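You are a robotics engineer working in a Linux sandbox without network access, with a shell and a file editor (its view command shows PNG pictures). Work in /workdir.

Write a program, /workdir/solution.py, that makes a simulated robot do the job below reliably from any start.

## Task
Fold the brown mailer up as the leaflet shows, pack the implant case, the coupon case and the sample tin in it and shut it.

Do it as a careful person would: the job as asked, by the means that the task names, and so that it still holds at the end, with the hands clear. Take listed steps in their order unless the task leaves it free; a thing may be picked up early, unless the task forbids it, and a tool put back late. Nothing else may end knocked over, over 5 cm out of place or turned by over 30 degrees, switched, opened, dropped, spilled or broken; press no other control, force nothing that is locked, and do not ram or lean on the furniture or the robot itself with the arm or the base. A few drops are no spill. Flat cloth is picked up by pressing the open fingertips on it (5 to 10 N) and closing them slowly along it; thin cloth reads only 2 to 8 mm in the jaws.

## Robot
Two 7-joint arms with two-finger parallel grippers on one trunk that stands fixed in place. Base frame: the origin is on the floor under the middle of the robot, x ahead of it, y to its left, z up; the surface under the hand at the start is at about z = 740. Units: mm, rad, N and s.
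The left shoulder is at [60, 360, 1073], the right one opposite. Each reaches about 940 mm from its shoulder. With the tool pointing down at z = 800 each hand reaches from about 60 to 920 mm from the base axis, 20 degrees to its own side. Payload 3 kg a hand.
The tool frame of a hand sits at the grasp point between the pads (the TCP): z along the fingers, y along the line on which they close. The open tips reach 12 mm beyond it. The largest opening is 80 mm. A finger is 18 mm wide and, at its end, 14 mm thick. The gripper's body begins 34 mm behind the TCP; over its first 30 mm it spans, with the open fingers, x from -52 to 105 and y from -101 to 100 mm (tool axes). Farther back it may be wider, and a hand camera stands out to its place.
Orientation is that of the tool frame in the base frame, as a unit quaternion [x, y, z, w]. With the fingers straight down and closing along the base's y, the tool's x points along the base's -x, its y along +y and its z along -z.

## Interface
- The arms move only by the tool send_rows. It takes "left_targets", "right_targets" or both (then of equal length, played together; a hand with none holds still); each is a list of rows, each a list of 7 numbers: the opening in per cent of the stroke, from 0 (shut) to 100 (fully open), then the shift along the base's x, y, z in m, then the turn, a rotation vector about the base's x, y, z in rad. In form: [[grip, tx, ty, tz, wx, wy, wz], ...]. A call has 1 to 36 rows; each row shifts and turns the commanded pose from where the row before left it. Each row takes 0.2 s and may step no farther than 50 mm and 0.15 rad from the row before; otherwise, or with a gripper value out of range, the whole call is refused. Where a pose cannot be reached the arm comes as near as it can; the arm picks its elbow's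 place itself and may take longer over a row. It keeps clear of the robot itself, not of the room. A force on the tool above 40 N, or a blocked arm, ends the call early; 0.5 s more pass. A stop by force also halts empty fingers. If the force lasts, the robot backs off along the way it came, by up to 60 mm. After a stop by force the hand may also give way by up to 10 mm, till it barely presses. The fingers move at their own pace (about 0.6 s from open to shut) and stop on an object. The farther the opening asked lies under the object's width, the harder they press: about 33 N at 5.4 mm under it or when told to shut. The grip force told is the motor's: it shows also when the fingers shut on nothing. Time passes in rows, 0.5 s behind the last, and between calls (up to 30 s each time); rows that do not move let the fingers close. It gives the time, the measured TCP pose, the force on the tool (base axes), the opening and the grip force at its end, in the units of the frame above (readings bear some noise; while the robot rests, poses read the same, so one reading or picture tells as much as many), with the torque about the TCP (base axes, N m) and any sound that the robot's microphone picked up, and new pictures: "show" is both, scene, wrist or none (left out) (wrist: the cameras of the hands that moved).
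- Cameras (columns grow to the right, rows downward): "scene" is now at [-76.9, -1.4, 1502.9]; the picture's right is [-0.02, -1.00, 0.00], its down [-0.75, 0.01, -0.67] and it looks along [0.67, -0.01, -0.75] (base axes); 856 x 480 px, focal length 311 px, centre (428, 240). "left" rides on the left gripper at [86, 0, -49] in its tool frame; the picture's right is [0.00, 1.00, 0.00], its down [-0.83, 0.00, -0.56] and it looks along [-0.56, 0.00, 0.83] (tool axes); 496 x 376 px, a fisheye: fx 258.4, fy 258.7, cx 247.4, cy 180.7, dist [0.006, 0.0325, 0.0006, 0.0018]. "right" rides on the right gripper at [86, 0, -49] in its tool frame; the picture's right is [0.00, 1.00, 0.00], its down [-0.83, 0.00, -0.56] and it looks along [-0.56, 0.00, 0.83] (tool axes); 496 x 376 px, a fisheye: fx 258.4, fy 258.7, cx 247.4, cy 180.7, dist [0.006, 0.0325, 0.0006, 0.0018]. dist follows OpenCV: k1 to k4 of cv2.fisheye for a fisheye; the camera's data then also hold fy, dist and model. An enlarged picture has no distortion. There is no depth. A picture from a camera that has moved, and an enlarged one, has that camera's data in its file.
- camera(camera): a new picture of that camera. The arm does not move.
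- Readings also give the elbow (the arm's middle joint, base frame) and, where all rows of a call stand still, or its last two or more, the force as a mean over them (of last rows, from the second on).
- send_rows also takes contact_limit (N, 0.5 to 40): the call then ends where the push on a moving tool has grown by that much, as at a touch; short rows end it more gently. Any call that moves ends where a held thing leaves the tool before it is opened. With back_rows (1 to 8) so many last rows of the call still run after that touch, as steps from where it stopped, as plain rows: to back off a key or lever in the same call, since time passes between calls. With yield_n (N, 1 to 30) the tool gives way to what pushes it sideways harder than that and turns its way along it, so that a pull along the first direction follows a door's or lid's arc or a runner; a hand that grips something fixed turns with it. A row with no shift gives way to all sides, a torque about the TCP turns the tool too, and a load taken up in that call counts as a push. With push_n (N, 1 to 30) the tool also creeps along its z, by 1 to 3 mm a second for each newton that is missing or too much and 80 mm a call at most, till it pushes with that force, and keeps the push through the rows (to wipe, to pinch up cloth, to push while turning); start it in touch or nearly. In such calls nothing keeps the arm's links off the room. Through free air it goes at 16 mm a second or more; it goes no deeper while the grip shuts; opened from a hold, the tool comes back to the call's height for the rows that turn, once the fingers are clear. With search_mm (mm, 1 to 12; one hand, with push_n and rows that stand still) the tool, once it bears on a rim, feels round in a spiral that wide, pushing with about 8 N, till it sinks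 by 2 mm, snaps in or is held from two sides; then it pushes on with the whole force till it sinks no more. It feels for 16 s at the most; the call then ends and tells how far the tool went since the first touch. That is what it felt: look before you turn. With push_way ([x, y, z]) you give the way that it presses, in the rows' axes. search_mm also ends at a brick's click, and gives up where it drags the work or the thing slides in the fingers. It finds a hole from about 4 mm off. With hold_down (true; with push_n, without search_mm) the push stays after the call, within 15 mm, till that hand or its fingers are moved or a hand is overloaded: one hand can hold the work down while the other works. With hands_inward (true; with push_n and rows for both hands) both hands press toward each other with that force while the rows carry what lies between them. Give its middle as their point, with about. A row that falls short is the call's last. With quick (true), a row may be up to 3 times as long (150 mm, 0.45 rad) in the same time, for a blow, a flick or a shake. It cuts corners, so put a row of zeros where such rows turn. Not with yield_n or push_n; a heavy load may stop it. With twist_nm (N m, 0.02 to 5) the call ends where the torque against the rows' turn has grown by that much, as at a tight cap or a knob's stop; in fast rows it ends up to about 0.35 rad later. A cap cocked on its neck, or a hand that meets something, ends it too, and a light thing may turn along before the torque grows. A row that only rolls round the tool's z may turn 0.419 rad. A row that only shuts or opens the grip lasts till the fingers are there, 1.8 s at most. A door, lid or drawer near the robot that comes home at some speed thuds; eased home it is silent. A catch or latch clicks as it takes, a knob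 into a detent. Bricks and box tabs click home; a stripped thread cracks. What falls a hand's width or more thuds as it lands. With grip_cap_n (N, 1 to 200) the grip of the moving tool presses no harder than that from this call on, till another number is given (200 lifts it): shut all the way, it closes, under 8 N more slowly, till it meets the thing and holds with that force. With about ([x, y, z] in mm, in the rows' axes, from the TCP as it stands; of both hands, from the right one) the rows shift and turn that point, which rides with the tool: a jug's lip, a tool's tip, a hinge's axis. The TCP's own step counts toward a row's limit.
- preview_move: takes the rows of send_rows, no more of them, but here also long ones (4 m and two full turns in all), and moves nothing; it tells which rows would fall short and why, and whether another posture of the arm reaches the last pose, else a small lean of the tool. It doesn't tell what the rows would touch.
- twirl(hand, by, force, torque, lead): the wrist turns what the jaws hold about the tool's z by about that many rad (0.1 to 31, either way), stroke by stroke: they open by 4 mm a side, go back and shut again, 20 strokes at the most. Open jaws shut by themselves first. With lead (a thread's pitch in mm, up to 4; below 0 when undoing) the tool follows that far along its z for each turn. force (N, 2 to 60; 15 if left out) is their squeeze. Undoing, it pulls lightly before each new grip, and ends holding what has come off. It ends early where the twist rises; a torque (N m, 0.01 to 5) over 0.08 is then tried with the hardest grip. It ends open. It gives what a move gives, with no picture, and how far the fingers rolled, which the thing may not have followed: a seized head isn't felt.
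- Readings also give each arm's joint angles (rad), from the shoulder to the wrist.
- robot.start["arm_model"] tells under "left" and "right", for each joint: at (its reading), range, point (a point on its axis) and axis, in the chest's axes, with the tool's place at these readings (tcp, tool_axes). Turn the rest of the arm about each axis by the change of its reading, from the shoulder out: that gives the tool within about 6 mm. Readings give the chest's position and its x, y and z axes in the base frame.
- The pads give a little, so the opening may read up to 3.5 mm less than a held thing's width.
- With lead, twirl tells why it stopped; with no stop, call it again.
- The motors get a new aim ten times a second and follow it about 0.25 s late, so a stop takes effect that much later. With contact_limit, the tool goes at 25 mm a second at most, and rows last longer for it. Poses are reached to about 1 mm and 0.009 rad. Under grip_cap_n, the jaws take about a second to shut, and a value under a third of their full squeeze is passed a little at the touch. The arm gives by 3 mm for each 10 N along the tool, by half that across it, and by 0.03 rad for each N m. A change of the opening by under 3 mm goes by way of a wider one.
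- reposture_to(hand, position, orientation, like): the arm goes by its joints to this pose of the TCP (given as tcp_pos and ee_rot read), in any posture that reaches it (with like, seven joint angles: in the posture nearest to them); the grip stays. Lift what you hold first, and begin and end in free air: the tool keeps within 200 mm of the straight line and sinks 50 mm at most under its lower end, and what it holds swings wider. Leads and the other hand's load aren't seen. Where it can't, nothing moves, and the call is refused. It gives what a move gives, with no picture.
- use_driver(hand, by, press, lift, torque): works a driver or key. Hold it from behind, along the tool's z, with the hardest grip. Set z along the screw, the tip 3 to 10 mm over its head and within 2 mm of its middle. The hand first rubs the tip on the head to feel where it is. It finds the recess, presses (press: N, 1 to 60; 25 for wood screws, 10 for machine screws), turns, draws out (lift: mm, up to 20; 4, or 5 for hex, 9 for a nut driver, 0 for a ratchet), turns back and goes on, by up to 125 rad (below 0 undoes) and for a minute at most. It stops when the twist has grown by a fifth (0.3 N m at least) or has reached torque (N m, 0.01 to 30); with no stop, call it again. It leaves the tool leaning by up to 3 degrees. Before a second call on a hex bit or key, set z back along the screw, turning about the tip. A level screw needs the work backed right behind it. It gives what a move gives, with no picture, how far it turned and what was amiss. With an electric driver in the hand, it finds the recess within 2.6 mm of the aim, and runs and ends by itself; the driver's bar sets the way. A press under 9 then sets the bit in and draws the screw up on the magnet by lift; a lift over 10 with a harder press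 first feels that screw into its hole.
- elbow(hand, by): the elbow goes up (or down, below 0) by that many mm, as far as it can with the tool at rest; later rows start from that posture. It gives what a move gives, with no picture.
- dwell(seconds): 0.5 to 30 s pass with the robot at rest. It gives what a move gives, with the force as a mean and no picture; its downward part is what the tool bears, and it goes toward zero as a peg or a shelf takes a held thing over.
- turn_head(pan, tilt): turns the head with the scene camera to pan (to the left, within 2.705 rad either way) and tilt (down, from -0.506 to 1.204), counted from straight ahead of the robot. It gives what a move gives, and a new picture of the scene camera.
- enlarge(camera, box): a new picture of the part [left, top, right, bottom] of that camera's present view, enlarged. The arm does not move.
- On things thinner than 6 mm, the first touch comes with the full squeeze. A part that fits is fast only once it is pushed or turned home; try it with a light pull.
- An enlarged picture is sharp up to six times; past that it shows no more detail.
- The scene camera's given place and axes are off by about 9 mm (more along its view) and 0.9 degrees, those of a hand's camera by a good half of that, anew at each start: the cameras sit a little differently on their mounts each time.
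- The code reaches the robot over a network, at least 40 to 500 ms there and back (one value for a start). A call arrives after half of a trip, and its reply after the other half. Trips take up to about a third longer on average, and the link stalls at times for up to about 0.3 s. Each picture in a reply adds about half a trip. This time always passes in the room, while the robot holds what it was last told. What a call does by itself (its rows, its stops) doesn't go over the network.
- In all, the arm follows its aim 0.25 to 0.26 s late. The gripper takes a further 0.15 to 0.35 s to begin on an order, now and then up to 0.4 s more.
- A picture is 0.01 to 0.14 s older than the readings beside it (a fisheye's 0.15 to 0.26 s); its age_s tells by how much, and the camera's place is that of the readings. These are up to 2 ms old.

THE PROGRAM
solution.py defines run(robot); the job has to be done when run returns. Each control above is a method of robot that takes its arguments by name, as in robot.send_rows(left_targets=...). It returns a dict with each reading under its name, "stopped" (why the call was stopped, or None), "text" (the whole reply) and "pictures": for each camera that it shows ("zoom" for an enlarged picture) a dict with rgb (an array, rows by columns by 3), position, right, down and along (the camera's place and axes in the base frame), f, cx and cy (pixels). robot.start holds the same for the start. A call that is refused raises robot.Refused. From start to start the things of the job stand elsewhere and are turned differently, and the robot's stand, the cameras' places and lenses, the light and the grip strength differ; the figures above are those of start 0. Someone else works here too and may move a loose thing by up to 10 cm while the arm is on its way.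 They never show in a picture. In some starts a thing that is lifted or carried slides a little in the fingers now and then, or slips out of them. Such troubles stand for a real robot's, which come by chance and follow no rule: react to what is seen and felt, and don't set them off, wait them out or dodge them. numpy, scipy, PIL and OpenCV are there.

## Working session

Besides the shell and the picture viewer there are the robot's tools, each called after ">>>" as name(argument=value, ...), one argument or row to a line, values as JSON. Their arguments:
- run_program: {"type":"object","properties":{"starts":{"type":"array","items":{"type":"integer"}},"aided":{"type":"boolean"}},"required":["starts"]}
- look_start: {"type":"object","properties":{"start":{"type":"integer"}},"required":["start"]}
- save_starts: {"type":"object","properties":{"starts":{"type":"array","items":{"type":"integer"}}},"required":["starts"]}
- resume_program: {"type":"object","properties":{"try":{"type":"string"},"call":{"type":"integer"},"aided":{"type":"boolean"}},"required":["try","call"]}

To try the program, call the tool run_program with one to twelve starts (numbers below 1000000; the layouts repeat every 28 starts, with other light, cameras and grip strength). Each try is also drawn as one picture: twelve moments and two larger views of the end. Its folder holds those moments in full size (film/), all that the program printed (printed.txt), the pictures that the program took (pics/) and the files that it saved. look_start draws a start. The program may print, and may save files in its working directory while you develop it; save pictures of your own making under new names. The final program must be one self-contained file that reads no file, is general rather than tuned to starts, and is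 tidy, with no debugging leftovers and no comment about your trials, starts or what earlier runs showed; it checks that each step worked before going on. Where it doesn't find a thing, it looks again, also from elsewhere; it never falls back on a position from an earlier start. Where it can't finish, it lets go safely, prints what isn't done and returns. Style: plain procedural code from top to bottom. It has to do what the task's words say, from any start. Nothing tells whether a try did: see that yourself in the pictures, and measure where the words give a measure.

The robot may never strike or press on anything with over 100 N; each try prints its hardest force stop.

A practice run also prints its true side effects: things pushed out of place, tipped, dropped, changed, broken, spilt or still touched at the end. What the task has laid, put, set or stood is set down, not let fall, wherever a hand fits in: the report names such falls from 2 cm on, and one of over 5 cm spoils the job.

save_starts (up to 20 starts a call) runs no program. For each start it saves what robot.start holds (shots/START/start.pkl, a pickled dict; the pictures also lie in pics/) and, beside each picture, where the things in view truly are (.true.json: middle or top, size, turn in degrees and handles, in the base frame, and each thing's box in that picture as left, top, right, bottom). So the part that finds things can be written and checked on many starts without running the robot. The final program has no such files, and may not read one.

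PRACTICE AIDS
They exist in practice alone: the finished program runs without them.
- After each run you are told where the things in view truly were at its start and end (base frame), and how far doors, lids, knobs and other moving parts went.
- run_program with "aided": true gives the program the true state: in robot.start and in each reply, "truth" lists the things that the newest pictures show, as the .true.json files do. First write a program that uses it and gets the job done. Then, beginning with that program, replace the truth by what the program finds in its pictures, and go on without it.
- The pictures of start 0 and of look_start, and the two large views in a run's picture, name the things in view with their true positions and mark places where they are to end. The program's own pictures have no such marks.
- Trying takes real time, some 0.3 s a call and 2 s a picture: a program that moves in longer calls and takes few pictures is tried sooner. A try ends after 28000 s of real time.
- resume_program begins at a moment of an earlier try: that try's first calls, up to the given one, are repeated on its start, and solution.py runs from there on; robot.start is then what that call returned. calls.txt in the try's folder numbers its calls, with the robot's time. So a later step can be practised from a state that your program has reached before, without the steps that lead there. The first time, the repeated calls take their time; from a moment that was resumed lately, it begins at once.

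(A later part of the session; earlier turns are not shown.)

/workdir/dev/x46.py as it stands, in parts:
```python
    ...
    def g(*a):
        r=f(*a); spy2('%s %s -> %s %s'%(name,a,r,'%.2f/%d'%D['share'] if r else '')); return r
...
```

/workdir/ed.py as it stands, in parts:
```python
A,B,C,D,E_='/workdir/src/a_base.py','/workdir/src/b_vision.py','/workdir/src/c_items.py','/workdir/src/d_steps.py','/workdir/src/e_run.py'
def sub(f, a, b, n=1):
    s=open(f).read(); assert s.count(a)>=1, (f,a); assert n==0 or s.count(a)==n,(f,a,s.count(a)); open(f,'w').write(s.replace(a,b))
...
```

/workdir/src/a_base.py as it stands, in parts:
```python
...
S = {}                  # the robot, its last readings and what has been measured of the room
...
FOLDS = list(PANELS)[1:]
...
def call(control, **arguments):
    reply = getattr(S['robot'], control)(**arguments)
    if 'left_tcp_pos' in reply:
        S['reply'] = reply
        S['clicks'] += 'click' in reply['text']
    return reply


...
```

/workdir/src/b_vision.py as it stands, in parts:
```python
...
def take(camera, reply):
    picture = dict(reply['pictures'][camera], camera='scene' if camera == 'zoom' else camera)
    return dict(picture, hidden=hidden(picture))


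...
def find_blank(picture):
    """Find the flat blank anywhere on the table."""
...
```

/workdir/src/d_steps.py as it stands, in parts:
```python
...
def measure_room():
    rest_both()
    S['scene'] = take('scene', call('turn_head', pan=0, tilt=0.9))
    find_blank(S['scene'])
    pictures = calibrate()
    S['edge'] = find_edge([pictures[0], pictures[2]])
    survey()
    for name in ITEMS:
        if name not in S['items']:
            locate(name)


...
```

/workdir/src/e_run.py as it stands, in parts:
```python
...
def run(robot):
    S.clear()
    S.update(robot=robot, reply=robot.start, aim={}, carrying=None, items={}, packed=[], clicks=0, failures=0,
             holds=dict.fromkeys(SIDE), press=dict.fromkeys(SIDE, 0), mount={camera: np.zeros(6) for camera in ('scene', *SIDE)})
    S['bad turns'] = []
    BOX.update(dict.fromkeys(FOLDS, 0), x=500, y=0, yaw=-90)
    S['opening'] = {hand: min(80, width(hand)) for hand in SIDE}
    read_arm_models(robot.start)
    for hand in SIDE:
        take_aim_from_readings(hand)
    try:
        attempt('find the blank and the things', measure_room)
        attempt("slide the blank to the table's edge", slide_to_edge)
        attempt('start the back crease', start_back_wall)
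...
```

```bash
cd /workdir; cat src/hook.py; cat ed.py; python3 -c "import pyflakes" 2>&1; awk 'length>130' src/[a-e]_*.py | wc -l
```

```text
# ======== development hook (not part of the final program)
import pickle, base64, time, copy, traceback
np.set_printoptions(precision=1, suppress=True, linewidth=220)
D = {'n': 0, 'truth': {}, 'k': 0}
NAMES = {'front wall': 'front', 'back wall': 'back', 'lid': 'lid', 'tuck flap': 'tuck'}
for _s in SIDE:
    NAMES.update({_s + ' front ear': _s + ' front ear', _s + ' back ear': _s + ' back ear', _s + ' outer wall': _s + ' wall', _s + ' wall top': _s + ' strip', _s + ' inner wall': _s + ' inner wall', _s + ' lid wing': _s + ' wing'})
def short(k):
    return {'front': 'F', 'back': 'B', 'lid': 'Lid', 'tuck': 'T'}.get(k) or (k if ' ' not in k else {'front ear': 'eF', 'back ear': 'eB', 'wall': 'o', 'strip': 't', 'inner wall': 'i', 'wing': 'w'}[k.split(' ', 1)[1]] + k[0].upper())
def true_box(T):
    out = {}
    for t in T:
        if t['name'] == 'brown mailer': out.update(x=t['centre'][0], y=t['centre'][1], yaw=t['yaw'], tilt=t['tilt'], z=t['centre'][2])
        elif 'now' in t: out[NAMES[t['name'].replace('brown mailer ', '')]] = t['now']
    return out
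def hands():
    if not BOX: return ''
    return ' '.join('|%s %s F%s w%.1f' % (h[0], in_box(measured(h)[0] + measured(h)[1].apply([0, 0, TIP])), force(h), width(h)) for h in SIDE)
def log(*a):
    open('log.txt', 'a').write(' '.join(map(str, a)) + '\n')
_call = call
def call(control, **kw):
    D['n'] += 1
    try: r = _call(control, **kw)
    except S['robot'].Refused as e: log('#%d' % D['n'], control, 'REFUSED', str(e)[:200]); D['n'] -= 0; raise
    import sys
    f = sys._getframe(1)
    while f.f_code.co_name in ('send', 'play', 'move', 'grip', 'travel', 'push_down', 'hold_down', 'ease', 'close_up', 'call', 'hand_view', 'carry', 'skim', 'try_move'): f = f.f_back
    extra = [l[:150] for l in r['text'].split('\n') if not any(l.startswith(k) for k in ('clock', 'left_', 'right_', 'chest', 'head pan', 'left joints', 'right joints', 'stops so far'))]
    log('#%d t=%.0f %s:%d %s' % (D['n'], S['reply']['clock'], f.f_code.co_name, f.f_lineno, '' if control == 'send_rows' else control[:6]), hands() if control != 'enlarge' else '', *(['>', extra] if extra and control != 'enlarge' else []))
    if control != 'enlarge' and 'arm' in S:
        open('joints.txt', 'a').write('#%d %s room %.0f L %s R %s\n' % (D['n'], f.f_code.co_name, room_between('left', vec(*reading('left', 'joint angles'))), *(np.degrees(reading(h, 'joint angles')).round().astype(int).tolist() for h in SIDE)))
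    if r.get('pictures'):
        D['truth'] = r.get('truth', [])
        pics = {k: dict(p, rgb=cv2.imencode('.png', p['rgb'])[1]) for k, p in r['pictures'].items()}
        pickle.dump({'pics': pics, 'reply': {k: v for k, v in S['reply'].items() if k != 'pictures'}, 'truth': D['truth'], 'BOX': dict(BOX), 'mount': S['mount'], 'arm': S['arm'], 'who': f.f_code.co_name, 'look': D.get('look'), 'edge': S.get('edge')}, open('view_%03d.pkl' % D['n'], 'wb'))
    return r
def compare(tag=''):
    T = true_box(D['truth'])
    if 'x' not in T: log('    ', tag, 'seen', {short(k): round(float(v), 1) for k, v in BOX.items() if v}); return
    e = in_box(vec(T['x'], T['y'], TABLE))
    log('    ', tag, 'at %.0f %.0f %.0f err u%.1f v%.1f yaw%.1f' % (BOX['x'], BOX['y'], BOX['yaw'], e[0], e[1], T['yaw'] - BOX['yaw']), 'tilt%s' % T['tilt'] if T['tilt'] else '',
        ' '.join('%s=%.0f/%.0f' % (short(k), T[k], BOX[k]) for k in FOLDS if k in T and (abs(T[k]) > 2.5 or abs(BOX[k]) > 2.5)))
_fit_card = fit_card
def fit_card(*a):
    out = _fit_card(*a); D['share'] = out[1], out[2][3]; return out
_look = look
def look(*a, **k):
    D['look'] = a
    try: return _look(*a, **k)
    finally: compare('share %.2f/%d' % D.get('share', (0, 0))); D['look'] = None
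def spy(tag=''):
    close_up(card_points(BOX), 60); T = true_box(D['truth'])
    log('     SPY', tag, ' '.join('%s=%.0f' % (short(k), T[k]) for k in FOLDS if abs(T.get(k, 0)) > 2.5), *([in_box(vec(T['x'], T['y'], T['z'])), 'yaw', T['yaw'], 'tilt', T['tilt']] if 'x' in T else []))
def checkpoint(k, task):
    state = {'S': {a: v for a, v in S.items() if a not in ('robot', 'reply', 'survey')}, 'BOX': dict(BOX), 'n': D['n'], 'task': task}
    if 'scene' in S: state['S']['scene'] = dict(S['scene'], rgb=S['scene']['rgb'].shape, hidden=None)
    state['S']['aim'] = {h: (p, R.as_quat()) for h, (p, R) in S['aim'].items()}
    pickle.dump(state, open('state_%02d.pkl' % k, 'wb')); log('== step', k, task, 'call', D['n'], 'real %.0f' % (time.time() - D['t0']))
def restore(blob):
    state = pickle.loads(base64.b64decode(blob)); S.update(state['S']); BOX.update(state['BOX']); D['n'] = state['n']
    S['scene']['rgb'] = np.zeros(S['scene']['rgb'], np.uint8)
    S['aim'] = {h: (p, Rot.from_quat(q)) for h, (p, q) in S['aim'].items()}
D['t0'] = time.time()
_attempt, _read_arm_models, _find_item, _require = attempt, read_arm_models, find_item, require
def read_arm_models(start):
    if 'blob' not in D: _read_arm_models(start)
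def require(c, text):
    if not c: log('  !!', text)
    _require(c, text)
def find_item(picture, name, *a):
    r = _find_item(picture, name, *a); t = [t for t in D['truth'] if t['name'] == name]
    log('     item', name, r, *([t[0]['centre'], t[0]['yaw'], t[0]['tilt']] if t else []))
    return r
def attempt(task, step, *a):
    D['k'] += 1
    if D['k'] < D.get('from', 0): return
    if D['k'] == D.get('from'): restore(D['blob'])
    checkpoint(D['k'], task)
    if D['k'] > D['stop']: S['task'] = task; raise Trouble('dev stop')
    def logged(*b):
        try: return step(*b)
        except (Trouble, S['robot'].Refused) as e: log('  !! TROUBLE', e); raise
        except Exception: log('  !! CRASH', traceback.format_exc()); raise
    return _attempt(task, logged, *a)
A,B,C,D,E_='/workdir/src/a_base.py','/workdir/src/b_vision.py','/workdir/src/c_items.py','/workdir/src/d_steps.py','/workdir/src/e_run.py'
def sub(f, a, b, n=1):
    s=open(f).read(); assert s.count(a)>=1, (f,a); assert n==0 or s.count(a)==n,(f,a,s.count(a)); open(f,'w').write(s.replace(a,b))
def redef(f, name, text):
    """replace the top-level function name by text"""
    import re
    s=open(f).read(); i=s.index('def %s('%name); m=re.search(r'\n\n\n(?=\S)|\n*\Z', s[i:]); open(f,'w').write(s[:i]+text.strip('\n')+s[i+m.start():])
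Traceback (most recent call last):
  File "<string>", line 1, in <module>
    import pyflakes
ModuleNotFoundError: No module named 'pyflakes'
4
```

```bash
cd /workdir; for r in 110_start58 110_start56; do ./sm $r | grep -e '!!' -e '40 N' ; cat runs/$r/printed.txt; done; W=250 ./lg 110_start56 15 16 | head -40
```

```text
 !! a pose was out of reach
 !! a pose was out of reach
#316 roll_side_wall:1413  > ['stopped in row 8 (left hand): the force on the tool passed its limit at 40 N (the readings are from after the stop); the commanded pose is now the mea']
The mailer is folded, packed and shut.
#299 roll_side_wall:1413  > ['stopped in row 5 (left hand): the force on the tool passed its limit at 40 N (the readings are from after the stop); the commanded pose is now the mea']
The mailer is folded, packed and shut.
== step 15 lock the right wall call 289 real 589
#291 press_top:1471 |l [-84. -0.7 80.1] F[0.3 0. -0.5] w48.4 |r [399.5 -60.8 247.9] F[-0.8 0.4 0.9] w27.5
#292 press_top:1472 |l [-83.7 -0.7 76.3] F[-0.2 -0.2 3.2] w48.4 |r [399.4 -60.9 248. ] F[1.1 1. 0. ] w27.5
#293 press_top:1472 |l [-83.6 -0.7 76.2] F[-0.2 -3.1 9.8] w48.4 |r [399.5 -61. 248. ] F[-0.8 0.5 0.2] w27.5
#295 stand_side_wall:1397 |l [-83.6 -0.5 76.2] F[-0.9 -1.8 10.6] w48.4 |r [265.3 -0.1 47.5] F[0.5 -0.4 0.1] w51.7
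#296 stand_side_wall:1398 |l [-83.7 -0.3 76.2] F[-0.6 -2.1 10.1] w48.4 |r [130.7 0.3 127.2] F[0.8 -0.1 -0.7] w51.6
#297 roll_side_wall:1410 |l [-83.9 0. 76.3] F[-0.3 -0.7 11.3] w48.4 |r [76.9 0.5 65.1] F[0.9 0.3 1.4] w51.6
#298 roll_side_wall:1412 |l [-83.9 0. 76.3] F[-0.5 -1.5 9.6] w48.4 |r [73.5 0.4 64.9] F[2. 0.5 1.9] w43.9
#299 roll_side_wall:1413 |l [-83.9 0.4 76.6] F[0.3 0. 2. ] w48.5 |r [75.7 0.1 51.4] F[0.9 -0.1 0.2] w37.6 > ['stopped in row 5 (left hand): the force on the tool passed its limit at 40 N (the readings are from after the stop); the commanded pose is n
#300 roll_side_wall:1413 |l [-84. 0.3 76.6] F[-0.1 -1.1 2.9] w48.5 |r [75.2 0.2 52.3] F[-0.4 -0.4 1.9] w40.9
#301 roll_side_wall:1413 |l [-83.9 0.3 76.4] F[-0.6 -2.8 10.5] w48.5 |r [75.3 0.2 52.4] F[-0.4 0.9 1.4] w40.7
#302 roll_side_wall:1413 |l [-84.3 0.7 76.4] F[-1.2 -1.4 9.2] w48.5 |r [81. 0.7 32. ] F[-1.3 0.1 1.6] w29.6
#303 roll_side_wall:1414 |l [-83.8 -0.1 76.5] F[-0.5 -0.4 1.2] w48.5 |r [81.4 1. 31.9] F[-0.7 -0.4 1. ] w29.6
#304 latch_side_wall:1424 |l [-83.8 -0. 76.6] F[-0.5 -0.1 2. ] w48.5 |r [90.2 0.7 40. ] F[-0.2 0.1 -1.5] w9.2
#305 latch_side_wall:1427 |l [-83.4 0. 76.5] F[1.3 -1.1 1.7] w48.5 |r [90.2 0.7 34.7] F[-1. 0.5 -1.1] w9.2
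#306 latch_side_wall:1427 |l [-83.7 0. 76.5] F[0.7 0.5 1.1] w48.5 |r [90.1 1. 32.7] F[0.9 -2.1 6.4] w9.2
#307 latch_side_wall:1427 |l [-83.7 -0.1 76.5] F[-0.1 -0.1 1.3] w48.5 |r [90.1 1. 32.3] F[0. -3.9 13.3] w9.6
#308 latch_side_wall:1427 |l [-83.3 -0.1 76.4] F[0.9 -0.6 1.7] w48.5 |r [89.6 1.9 29.2] F[0. -2.3 12.7] w9.7 > ['heard: click']
#309 latch_side_wall:1430 |l [-83.7 0.2 76.4] F[-0.1 0.4 2.4] w48.5 |r [81.6 0.9 32.5] F[-0. 0.4 0.4] w29.4
#310 latch_side_wall:1433 |l [-83.5 -0.1 76.4] F[-0.8 0.8 2.1] w48.5 |r [80.6 0.2 98.2] F[0. -0.4 0.4] w29.4
 share 0.87/365 at 497 -0 -91 err u0.9 v0.1 yaw-0.1 eFL=89/81 oL=90/90 tL=84/81 iL=96/99 eFR=89/82 eBR=89/84 oR=90/90 tR=82/81 iR=98/99
== step 16 seat the left wall call 317 real 626
```

```bash
cd /workdir; cp -r src dev/src_110; cat > /tmp/e1.py <<'EOF'
exec(open('/workdir/ed.py').read())
sub(D, """    S['scene'] = take('scene', call('turn_head', pan=0, tilt=0.9))
    find_blank(S['scene'])
""", """    pan, tilt = ((0, 0.9), (0.3, 0.75), (-0.3, 0.75))[S['failures']]
    find_blank(take('scene', call('turn_head', pan=pan, tilt=tilt)))
    S['scene'] = take('scene', call('turn_head', pan=0, tilt=0.9))
""")
sub(E_, "BOX.update(dict.fromkeys(FOLDS, 0), x=500, y=0, yaw=-90)", "BOX.update(dict.fromkeys(('x', 'y', 'yaw', *FOLDS), 0))")
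EOF
python3 - < /tmp/e1.py; ./mk hook; python3 - <<'EOF'
import ast,re
src=''.join(open(f'/workdir/src/{n}.py').read() for n in ('a_base','b_vision','c_items','d_steps','e_run'))
t=ast.parse(src)
names=[n.name for n in t.body if isinstance(n,ast.FunctionDef)]+[x.id for n in t.body if isinstance(n,ast.Assign) for x in ast.walk(n.targets[0]) if isinstance(x,ast.Name)]
for n in names:
    if len(re.findall(r'\b'+n+r'\b',src))<2: print('unused',n)
for f in t.body:
    if isinstance(f,ast.FunctionDef):
        st={x.id for x in ast.walk(f) if isinstance(x,ast.Name) and isinstance(x.ctx,ast.Store)}|{a.arg for g in ast.walk(f) if isinstance(g,(ast.FunctionDef,ast.Lambda)) for a in g.args.args}
        ld={x.id for x in ast.walk(f) if isinstance(x,ast.Name) and isinstance(x.ctx,ast.Load)}
        if st-ld-{'_'}: print(f.name, st-ld-{'_'})
print(len(src.split('\n')))
EOF
```

```text
1721
```

>>> run_program(
  starts=[84,85,86,87,88,89,90,91,92,93,94,95],
  aided=true,
)

```text
start 84: the program ran to its end; ended at 1004 s after 448 calls; force stops 0; side effects: none; picture: runs/111_start84/film.png
truly, at the start (base frame, mm): brown mailer middle [606.0, -51.0, 741.0], turned -137.0 degrees; implant case middle [514.0, 335.0, 749.0], turned -148.0 degrees; brown mailer inside top [608.0, -54.0, 743.0], turned -137.0 degrees; coupon case middle [526.0, -368.0, 748.0], turned -28.0 degrees; sample tin middle [550.0, -275.0, 749.0], turned -90.0 degrees; brown mailer right lid wing middle [642.0, -249.0, 741.0], turned to 0.0 degrees (shut 90.0, open 0.0); brown mailer right back ear middle [580.0, -190.0, 741.0], turned to 0.0 degrees (shut 90.0, open 0.0); brown mailer left front ear middle [631.0, 87.0, 741.0], turned to -0.0 degrees (shut 90.0, open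 0.0); brown mailer right inner wall middle [457.0, -189.0, 741.0], turned to -0.0 degrees (shut 90.0, open 0.0); brown mailer right wall top middle [484.0, -164.0, 741.0], turned to -0.0 degrees (shut 90.0, open 0.0); brown mailer front wall middle [547.0, 11.0, 741.0], turned to 0.0 degrees (shut 90.0, open 0.0); brown mailer right outer wall middle [512.0, -138.0, 741.0], turned to -0.0 degrees (shut 90.0, open 0.0); brown mailer lid middle [721.0, -177.0, 741.0], turned to -0.0 degrees (shut 90.0, open 0.0); brown mailer back wall middle [664.0, -115.0, 741.0], turned to -0.0 degrees (shut 90.0, open 0.0); brown mailer tuck flap middle [776.0, -236.0, 741.0], turned to -0.0 degrees (shut 90.0, open 0.0); brown mailer left outer wall middle [699.0, 36.0, 741.0], turned to -0.0 degrees (shut 90.0, open 0.0)
truly, at the end (base frame, mm): brown mailer middle [498.0, 4.0, 741.0], turned -94.0 degrees; brown mailer left wall top middle [503.0, 94.0, 810.0], turned to 93.6 degrees (shut 90.0, open 0.0); brown mailer right wall top middle [492.0, -86.0, 810.0], turned to 94.6 degrees (shut 90.0, open 0.0); brown mailer left front ear middle [475.0, 95.0, 774.0], turned to 89.5 degrees (shut 90.0, open 0.0); brown mailer left outer wall middle [504.0, 97.0, 776.0], turned to 89.6 degrees (shut 90.0, open 0.0); brown mailer right outer wall middle [492.0, -90.0, 776.0], turned to 89.6 degrees (shut 90.0, open 0.0); brown mailer left lid wing middle [506.0, 86.0, 786.0], turned to 89.1 degrees (shut 90.0, open 0.0); brown mailer right front ear middle [464.0, -85.0, 774.0], turned to 89.5 degrees (shut 90.0, open 0.0); brown mailer left inner wall middle [503.0, 90.0, 776.0], turned to 85.8 degrees (shut 90.0, open 0.0); brown mailer right inner wall middle [492.0, -83.0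, 776.0], turned to 84.8 degrees (shut 90.0, open 0.0); brown mailer right lid wing middle [497.0, -73.0, 787.0], turned to 103.2 degrees (shut 90.0, open 0.0); brown mailer lid middle [501.0, 3.0, 812.0], turned to 90.3 degrees (shut 90.0, open 0.0)
truly, parts that move: brown mailer right lid wing turns from 90 (shut) to 0 (open) degrees: 0 at the start, 0 to 172 on the way, 103.2 at the end; brown mailer right back ear turns from 90 (shut) to 0 (open) degrees: 0 at the start, -4 to 142.2 on the way, 89.4 at the end; brown mailer left front ear turns from 90 (shut) to 0 (open) degrees: -0 at the start, -29.7 to 172 on the way, 89.5 at the end; brown mailer right inner wall turns from 90 (shut) to 0 (open) degrees: -0 at the start, -0.1 to 110.2 on the way, 84.8 at the end; brown mailer right wall top turns from 90 (shut) to 0 (open) degrees: -0 at the start, -0.5 to 99 on the way, 94.6 at the end; brown mailer front wall turns from 90 (shut) to 0 (open) degrees: 0 at the start, -5.8 to 149.6 on the way, 90.8 at the end; brown mailer right outer wall turns from 90 (shut) to 0 (open) degrees: -0 at the start, -1.8 to 90.4 on the way, 89.6 at the end; brown mailer lid turns from 90 (shut) to 0 (open) degrees: -0 at the start, -102.1 to 90.3 on the way, 90.3 at the end
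The mailer is folded, packed and shut.

start 85: the program ran to its end; ended at 1037 s after 500 calls; force stops 0; side effects: none; picture: runs/111_start85/film.png
truly, at the start (base frame, mm): brown mailer middle [415.0, 44.0, 741.0], turned -87.0 degrees; implant case middle [334.0, 316.0, 749.0], turned 72.0 degrees; brown mailer inside top [419.0, 45.0, 743.0], turned -87.0 degrees; coupon case middle [433.0, -270.0, 748.0], turned 51.0 degrees; sample tin middle [537.0, -147.0, 749.0], turned -161.0 degrees; brown mailer left back ear middle [494.0, 161.0, 741.0], turned to 0.0 degrees (shut 90.0, open 0.0); brown mailer left lid wing middle [579.0, 160.0, 741.0], turned to 0.0 degrees (shut 90.0, open 0.0); brown mailer left wall top middle [407.0, 210.0, 741.0], turned to -0.0 degrees (shut 90.0, open 0.0); brown mailer left inner wall middle [405.0, 247.0, 741.0], turned to -0.0 degrees (shut 90.0, open 0.0); brown mailer left outer wall middle [409.0, 172.0, 741.0], turned to -0.0 degrees (shut 90.0, open 0.0); brown mailer back wall middle [501.0, 49.0, 741.0], turned to -0.0 degrees (shut 90.0, open 0.0); brown mailer lid middle [585.0, 53.0, 741.0], turned to -0.0 degrees (shut 90.0, open 0.0); brown mailer left front ear middle [325.0, 153.0, 741.0], turned to -0.0 degrees (shut 90.0, open 0.0); brown mailer tuck flap middle [666.0, 57.0, 741.0], turned to -0.0 degrees (shut 90.0, open 0.0); brown mailer front wall middle [330.0, 40.0, 741.0], turned to 0.0 degrees (shut 90.0, open 0.0); brown mailer right inner wall middle [425.0, -158.0, 741.0], turned to -0.0 degrees (shut 90.0, open 0.0)
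truly, at the end (base frame, mm): brown mailer middle [502.0, 8.0, 741.0], turned -94.0 degrees; brown mailer left wall top middle [509.0, 98.0, 810.0], turned to 94.1 degrees (shut 90.0, open 0.0); brown mailer right wall top middle [495.0, -82.0, 810.0], turned to 94.6 degrees (shut 90.0, open 0.0); brown mailer left front ear middle [481.0, 100.0, 774.0], turned to 89.5 degrees (shut 90.0, open 0.0); brown mailer left outer wall middle [509.0, 101.0, 776.0], turned to 89.6 degrees (shut 90.0, open 0.0); brown mailer left lid wing middle [515.0, 90.0, 785.0], turned to 89.1 degrees (shut 90.0, open 0.0); brown mailer left inner wall middle [508.0, 94.0, 776.0], turned to 85.3 degrees (shut 90.0, open 0.0); brown mailer right outer wall middle [495.0, -85.0, 776.0], turned to 89.6 degrees (shut 90.0, open 0.0); brown mailer left back ear middle [539.0, 95.0, 776.0], turned to 89.4 degrees (shut 90.0, open 0.0); brown mailer right front ear middle [467.0, -80.0, 774.0], turned to 89.5 degrees (shut 90.0, open 0.0); brown mailer right inner wall middle [495.0, -78.0, 776.0], turned to 84.8 degrees (shut 90.0, open 0.0); brown mailer right back ear middle [526.0, -84.0, 776.0], turned to 89.4 degrees (shut 90.0, open 0.0); brown mailer right lid wing middle [503.0, -69.0, 786.0], turned to 103.2 degrees (shut 90.0, open 0.0); brown mailer lid middle [508.0, 7.0, 811.0], turned to 93.5 degrees (shut 90.0, open 0.0); brown mailer tuck flap middle [456.0, 11.0, 780.0], turned to 85.9 degrees (shut 90.0, open 0.0); brown mailer front wall middle [451.0, 12.0, 776.0], turned to 91.1 degrees (shut 90.0, open 0.0)
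truly, parts that move: brown mailer left back ear turns from 90 (shut) to 0 (open) degrees: 0 at the start, -2.9 to 141.7 on the way, 89.4 at the end; brown mailer left lid wing turns from 90 (shut) to 0 (open) degrees: 0 at the start, -1.7 to 110.3 on the way, 89.1 at the end; brown mailer left wall top turns from 90 (shut) to 0 (open) degrees: -0 at the start, -0.5 to 98.5 on the way, 94.1 at the end; brown mailer left inner wall turns from 90 (shut) to 0 (open) degrees: -0 at the start, -0 to 111.6 on the way, 85.3 at the end; brown mailer left outer wall turns from 90 (shut) to 0 (open) degrees: -0 at the start, -1.8 to 90.3 on the way, 89.6 at the end; brown mailer back wall turns from 90 (shut) to 0 (open) degrees: -0 at the start, -2 to 138.2 on the way, 86.2 at the end; brown mailer lid turns from 90 (shut) to 0 (open) degrees: -0 at the start, -102.8 to 93.6 on the way, 93.5 at the end; brown mailer left front ear turns from 90 (shut) to 0 (open) degrees: -0 at the start, -32 to 172 on the way, 89.5 at the end
The mailer is folded, packed and shut.

start 86: the program ran to its end; ended at 1047 s after 428 calls; force stops 0; side effects: none; picture: runs/111_start86/film.png
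truly, at the start (base frame, mm): brown mailer middle [434.0, -125.0, 741.0], turned -68.0 degrees; implant case middle [415.0, 258.0, 749.0], turned 120.0 degrees; brown mailer inside top [437.0, -124.0, 743.0], turned -68.0 degrees; coupon case middle [505.0, -458.0, 748.0], turned -38.0 degrees; sample tin middle [626.0, -309.0, 749.0], turned 70.0 degrees; brown mailer tuck flap middle [667.0, -33.0, 741.0], turned to -0.0 degrees (shut 90.0, open 0.0); brown mailer left lid wing middle [552.0, 37.0, 741.0], turned to 0.0 degrees (shut 90.0, open 0.0); brown mailer lid middle [592.0, -62.0, 741.0], turned to -0.0 degrees (shut 90.0, open 0.0); leaflet middle [905.0, 20.0, 873.0], turned -95.0 degrees; brown mailer back wall middle [514.0, -93.0, 741.0], turned to -0.0 degrees (shut 90.0, open 0.0); brown mailer left back ear middle [471.0, 11.0, 741.0], turned to 0.0 degrees (shut 90.0, open 0.0); brown mailer right lid wing middle [631.0, -163.0, 741.0], turned to 0.0 degrees (shut 90.0, open 0.0); brown mailer right wall top middle [494.0, -279.0, 741.0], turned to -0.0 degrees (shut 90.0, open 0.0); brown mailer right inner wall middle [508.0, -314.0, 741.0], turned to -0.0 degrees (shut 90.0, open 0.0); brown mailer right front ear middle [396.0, -261.0, 741.0], turned to -0.0 degrees (shut 90.0, open 0.0); brown mailer right outer wall middle [481.0, -244.0, 741.0], turned to -0.0 degrees (shut 90.0, open 0.0)
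truly, at the end (base frame, mm): brown mailer middle [509.0, 4.0, 741.0], turned -95.0 degrees; brown mailer left wall top middle [517.0, 93.0, 810.0], turned to 94.0 degrees (shut 90.0, open 0.0); brown mailer right wall top middle [501.0, -86.0, 810.0], turned to 94.6 degrees (shut 90.0, open 0.0); brown mailer left front ear middle [489.0, 96.0, 774.0], turned to 89.5 degrees (shut 90.0, open 0.0); brown mailer left outer wall middle [517.0, 97.0, 776.0], turned to 89.6 degrees (shut 90.0, open 0.0); brown mailer right outer wall middle [500.0, -90.0, 776.0], turned to 89.6 degrees (shut 90.0, open 0.0); brown mailer right front ear middle [473.0, -84.0, 774.0], turned to 89.5 degrees (shut 90.0, open 0.0); brown mailer left lid wing middle [521.0, 85.0, 785.0], turned to 89.1 degrees (shut 90.0, open 0.0); brown mailer left inner wall middle [517.0, 90.0, 776.0], turned to 85.4 degrees (shut 90.0, open 0.0); brown mailer right inner wall middle [501.0, -82.0, 776.0], turned to 84.8 degrees (shut 90.0, open 0.0); brown mailer right lid wing middle [506.0, -73.0, 786.0], turned to 103.2 degrees (shut 90.0, open 0.0); brown mailer lid middle [513.0, 3.0, 811.0], turned to 91.8 degrees (shut 90.0, open 0.0)
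truly, parts that move: brown mailer tuck flap turns from 90 (shut) to 0 (open) degrees: -0 at the start, -0 to 111.9 on the way, 87.7 at the end; brown mailer left lid wing turns from 90 (shut) to 0 (open) degrees: 0 at the start, -1.3 to 109 on the way, 89.1 at the end; brown mailer lid turns from 90 (shut) to 0 (open) degrees: -0 at the start, -102.9 to 91.9 on the way, 91.8 at the end; brown mailer back wall turns from 90 (shut) to 0 (open) degrees: -0 at the start, -2.7 to 138.3 on the way, 88 at the end; brown mailer left back ear turns from 90 (shut) to 0 (open) degrees: 0 at the start, -3.3 to 143.3 on the way, 89.4 at the end; brown mailer right lid wing turns from 90 (shut) to 0 (open) degrees: 0 at the start, 0 to 172 on the way, 103.2 at the end; brown mailer right wall top turns from 90 (shut) to 0 (open) degrees: -0 at the start, -0.5 to 99.3 on the way, 94.6 at the end; brown mailer right inner wall turns from 90 (shut) to 0 (open) degrees: -0 at the start, -0 to 108.6 on the way, 84.8 at the end
The mailer is folded, packed and shut.

start 87: the program ran to its end; ended at 870 s after 414 calls; force stops 0; side effects: none; picture: runs/111_start87/film.png
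truly, at the start (base frame, mm): brown mailer middle [482.0, 165.0, 741.0], turned -117.0 degrees; implant case middle [550.0, 507.0, 749.0], turned 137.0 degrees; brown mailer inside top [486.0, 163.0, 743.0], turned -117.0 degrees; coupon case middle [488.0, -123.0, 748.0], turned 92.0 degrees; sample tin middle [521.0, -339.0, 749.0], turned 122.0 degrees; brown mailer left outer wall middle [540.0, 279.0, 741.0], turned to -0.0 degrees (shut 90.0, open 0.0); brown mailer left front ear middle [458.0, 303.0, 741.0], turned to -0.0 degrees (shut 90.0, open 0.0); brown mailer left wall top middle [558.0, 312.0, 741.0], turned to -0.0 degrees (shut 90.0, open 0.0); brown mailer left inner wall middle [574.0, 345.0, 741.0], turned to -0.0 degrees (shut 90.0, open 0.0); brown mailer front wall middle [406.0, 204.0, 741.0], turned to 0.0 degrees (shut 90.0, open 0.0); brown mailer left back ear middle [609.0, 227.0, 741.0], turned to 0.0 degrees (shut 90.0, open 0.0); brown mailer right back ear middle [507.0, 26.0, 741.0], turned to 0.0 degrees (shut 90.0, open 0.0); brown mailer right inner wall middle [390.0, -16.0, 741.0], turned to -0.0 degrees (shut 90.0, open 0.0); brown mailer right wall top middle [407.0, 17.0, 741.0], turned to -0.0 degrees (shut 90.0, open 0.0); brown mailer right lid wing middle [585.0, -8.0, 741.0], turned to 0.0 degrees (shut 90.0, open 0.0); brown mailer back wall middle [559.0, 126.0, 741.0], turned to -0.0 degrees (shut 90.0, open 0.0)
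truly, at the end (base frame, mm): brown mailer middle [498.0, 2.0, 741.0], turned -91.0 degrees; brown mailer left wall top middle [500.0, 92.0, 810.0], turned to 93.4 degrees (shut 90.0, open 0.0); brown mailer right wall top middle [497.0, -88.0, 810.0], turned to 93.5 degrees (shut 90.0, open 0.0); brown mailer left front ear middle [471.0, 92.0, 774.0], turned to 89.5 degrees (shut 90.0, open 0.0); brown mailer left outer wall middle [500.0, 95.0, 776.0], turned to 89.6 degrees (shut 90.0, open 0.0); brown mailer right outer wall middle [497.0, -92.0, 776.0], turned to 89.6 degrees (shut 90.0, open 0.0); brown mailer right front ear middle [468.0, -88.0, 774.0], turned to 89.5 degrees (shut 90.0, open 0.0); brown mailer left lid wing middle [505.0, 84.0, 786.0], turned to 89.1 degrees (shut 90.0, open 0.0); brown mailer left inner wall middle [500.0, 88.0, 776.0], turned to 86.0 degrees (shut 90.0, open 0.0); brown mailer right inner wall middle [497.0, -85.0, 776.0], turned to 85.9 degrees (shut 90.0, open 0.0); brown mailer right lid wing middle [502.0, -75.0, 786.0], turned to 103.2 degrees (shut 90.0, open 0.0); brown mailer lid middle [503.0, 2.0, 811.0], turned to 91.7 degrees (shut 90.0, open 0.0)
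truly, parts that move: brown mailer left outer wall turns from 90 (shut) to 0 (open) degrees: -0 at the start, -2.2 to 90.4 on the way, 89.6 at the end; brown mailer left front ear turns from 90 (shut) to 0 (open) degrees: -0 at the start, -31.4 to 172 on the way, 89.5 at the end; brown mailer left wall top turns from 90 (shut) to 0 (open) degrees: -0 at the start, -0.5 to 99.1 on the way, 93.4 at the end; brown mailer left inner wall turns from 90 (shut) to 0 (open) degrees: -0 at the start, -0 to 111.4 on the way, 86 at the end; brown mailer front wall turns from 90 (shut) to 0 (open) degrees: 0 at the start, -5.4 to 150.2 on the way, 90.4 at the end; brown mailer left back ear turns from 90 (shut) to 0 (open) degrees: 0 at the start, -1.8 to 138.1 on the way, 89.4 at the end; brown mailer right back ear turns from 90 (shut) to 0 (open) degrees: 0 at the start, -2.4 to 141.3 on the way, 89.4 at the end; brown mailer right inner wall turns from 90 (shut) to 0 (open) degrees: -0 at the start, -0.1 to 113.2 on the way, 85.9 at the end
The mailer is folded, packed and shut.

start 88: the program ran to its end; ended at 965 s after 463 calls; force stops 0; side effects: none; picture: runs/111_start88/film.png
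truly, at the start (base frame, mm): brown mailer middle [414.0, 40.0, 741.0], turned -64.0 degrees; implant case middle [417.0, 318.0, 749.0], turned -158.0 degrees; brown mailer inside top [418.0, 41.0, 743.0], turned -64.0 degrees; coupon case middle [356.0, -284.0, 748.0], turned 89.0 degrees; sample tin middle [401.0, -400.0, 749.0], turned -127.0 degrees; brown mailer lid middle [568.0, 114.0, 741.0], turned to -0.0 degrees (shut 90.0, open 0.0); brown mailer tuck flap middle [640.0, 149.0, 741.0], turned to -0.0 degrees (shut 90.0, open 0.0); brown mailer back wall middle [492.0, 77.0, 741.0], turned to -0.0 degrees (shut 90.0, open 0.0); brown mailer right lid wing middle [614.0, 17.0, 741.0], turned to 0.0 degrees (shut 90.0, open 0.0); brown mailer left lid wing middle [520.0, 210.0, 741.0], turned to 0.0 degrees (shut 90.0, open 0.0); brown mailer right inner wall middle [502.0, -143.0, 741.0], turned to -0.0 degrees (shut 90.0, open 0.0); brown mailer right back ear middle [539.0, -25.0, 741.0], turned to 0.0 degrees (shut 90.0, open 0.0); brown mailer left back ear middle [441.0, 178.0, 741.0], turned to 0.0 degrees (shut 90.0, open 0.0); leaflet middle [827.0, 6.0, 873.0], turned -96.0 degrees; brown mailer right wall top middle [486.0, -110.0, 741.0], turned to -0.0 degrees (shut 90.0, open 0.0); brown mailer right front ear middle [387.0, -98.0, 741.0], turned to -0.0 degrees (shut 90.0, open 0.0)
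truly, at the end (base frame, mm): brown mailer middle [502.0, 4.0, 741.0], turned -90.0 degrees; brown mailer left wall top middle [502.0, 94.0, 810.0], turned to 94.1 degrees (shut 90.0, open 0.0); brown mailer right wall top middle [502.0, -86.0, 810.0], turned to 94.2 degrees (shut 90.0, open 0.0); brown mailer left front ear middle [473.0, 94.0, 775.0], turned to 89.5 degrees (shut 90.0, open 0.0); brown mailer left outer wall middle [502.0, 97.0, 776.0], turned to 89.6 degrees (shut 90.0, open 0.0); brown mailer left lid wing middle [503.0, 86.0, 786.0], turned to 89.1 degrees (shut 90.0, open 0.0); brown mailer right front ear middle [473.0, -86.0, 775.0], turned to 89.5 degrees (shut 90.0, open 0.0); brown mailer left inner wall middle [502.0, 90.0, 776.0], turned to 85.3 degrees (shut 90.0, open 0.0); brown mailer right outer wall middle [502.0, -90.0, 776.0], turned to 89.6 degrees (shut 90.0, open 0.0); brown mailer right inner wall middle [502.0, -83.0, 776.0], turned to 85.2 degrees (shut 90.0, open 0.0); brown mailer right lid wing middle [503.0, -72.0, 787.0], turned to 103.2 degrees (shut 90.0, open 0.0); brown mailer lid middle [502.0, 4.0, 811.0], turned to 88.0 degrees (shut 90.0, open 0.0)
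truly, parts that move: brown mailer lid turns from 90 (shut) to 0 (open) degrees: -0 at the start, -102.8 to 88.1 on the way, 88 at the end; brown mailer tuck flap turns from 90 (shut) to 0 (open) degrees: -0 at the start, -0 to 113.3 on the way, 91.6 at the end; brown mailer back wall turns from 90 (shut) to 0 (open) degrees: -0 at the start, -2.7 to 138.2 on the way, 91 at the end; brown mailer right lid wing turns from 90 (shut) to 0 (open) degrees: 0 at the start, -0.3 to 172 on the way, 103.2 at the end; brown mailer left lid wing turns from 90 (shut) to 0 (open) degrees: 0 at the start, -1 to 105.5 on the way, 89.1 at the end; brown mailer right inner wall turns from 90 (shut) to 0 (open) degrees: -0 at the start, -0 to 111.9 on the way, 85.2 at the end; brown mailer right back ear turns from 90 (shut) to 0 (open) degrees: 0 at the start, -4 to 142.1 on the way, 89.5 at the end; brown mailer left back ear turns from 90 (shut) to 0 (open) degrees: 0 at the start, -3.1 to 141.7 on the way, 89.5 at the end
The mailer is folded, packed and shut.

start 89: the program ran to its end; ended at 906 s after 445 calls; force stops 0; side effects: none; picture: runs/111_start89/film.png
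truly, at the start (base frame, mm): brown mailer middle [518.0, 5.0, 741.0], turned -32.0 degrees; implant case middle [438.0, 275.0, 749.0], turned -57.0 degrees; brown mailer inside top [520.0, 8.0, 743.0], turned -32.0 degrees; coupon case middle [392.0, -221.0, 748.0], turned -169.0 degrees; sample tin middle [552.0, -245.0, 749.0], turned -133.0 degrees; brown mailer tuck flap middle [652.0, 217.0, 741.0], turned to -0.0 degrees (shut 90.0, open 0.0); brown mailer left lid wing middle [518.0, 206.0, 741.0], turned to 0.0 degrees (shut 90.0, open 0.0); brown mailer lid middle [609.0, 149.0, 741.0], turned to -0.0 degrees (shut 90.0, open 0.0); brown mailer right front ear middle [568.0, -127.0, 741.0], turned to -0.0 degrees (shut 90.0, open 0.0); brown mailer front wall middle [472.0, -68.0, 741.0], turned to 0.0 degrees (shut 90.0, open 0.0); brown mailer left back ear middle [468.0, 136.0, 741.0], turned to 0.0 degrees (shut 90.0, open 0.0); brown mailer back wall middle [564.0, 78.0, 741.0], turned to -0.0 degrees (shut 90.0, open 0.0); brown mailer right lid wing middle [699.0, 91.0, 741.0], turned to 0.0 degrees (shut 90.0, open 0.0); brown mailer right outer wall middle [626.0, -63.0, 741.0], turned to -0.0 degrees (shut 90.0, open 0.0); brown mailer right wall top middle [658.0, -84.0, 741.0], turned to -0.0 degrees (shut 90.0, open 0.0); brown mailer right inner wall middle [690.0, -103.0, 741.0], turned to -0.0 degrees (shut 90.0, open 0.0)
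truly, at the end (base frame, mm): brown mailer middle [503.0, 5.0, 741.0], turned -93.0 degrees; brown mailer left wall top middle [508.0, 95.0, 810.0], turned to 94.0 degrees (shut 90.0, open 0.0); brown mailer right wall top middle [498.0, -85.0, 810.0], turned to 94.5 degrees (shut 90.0, open 0.0); brown mailer left front ear middle [480.0, 96.0, 774.0], turned to 89.5 degrees (shut 90.0, open 0.0); brown mailer left outer wall middle [508.0, 98.0, 776.0], turned to 89.6 degrees (shut 90.0, open 0.0); brown mailer right outer wall middle [497.0, -89.0, 776.0], turned to 89.6 degrees (shut 90.0, open 0.0); brown mailer left lid wing middle [512.0, 87.0, 785.0], turned to 89.1 degrees (shut 90.0, open 0.0); brown mailer left inner wall middle [508.0, 91.0, 776.0], turned to 85.3 degrees (shut 90.0, open 0.0); brown mailer right front ear middle [469.0, -84.0, 774.0], turned to 89.5 degrees (shut 90.0, open 0.0); brown mailer right inner wall middle [498.0, -82.0, 776.0], turned to 84.9 degrees (shut 90.0, open 0.0); brown mailer right lid wing middle [502.0, -72.0, 786.0], turned to 103.2 degrees (shut 90.0, open 0.0); brown mailer lid middle [506.0, 4.0, 811.0], turned to 91.3 degrees (shut 90.0, open 0.0)
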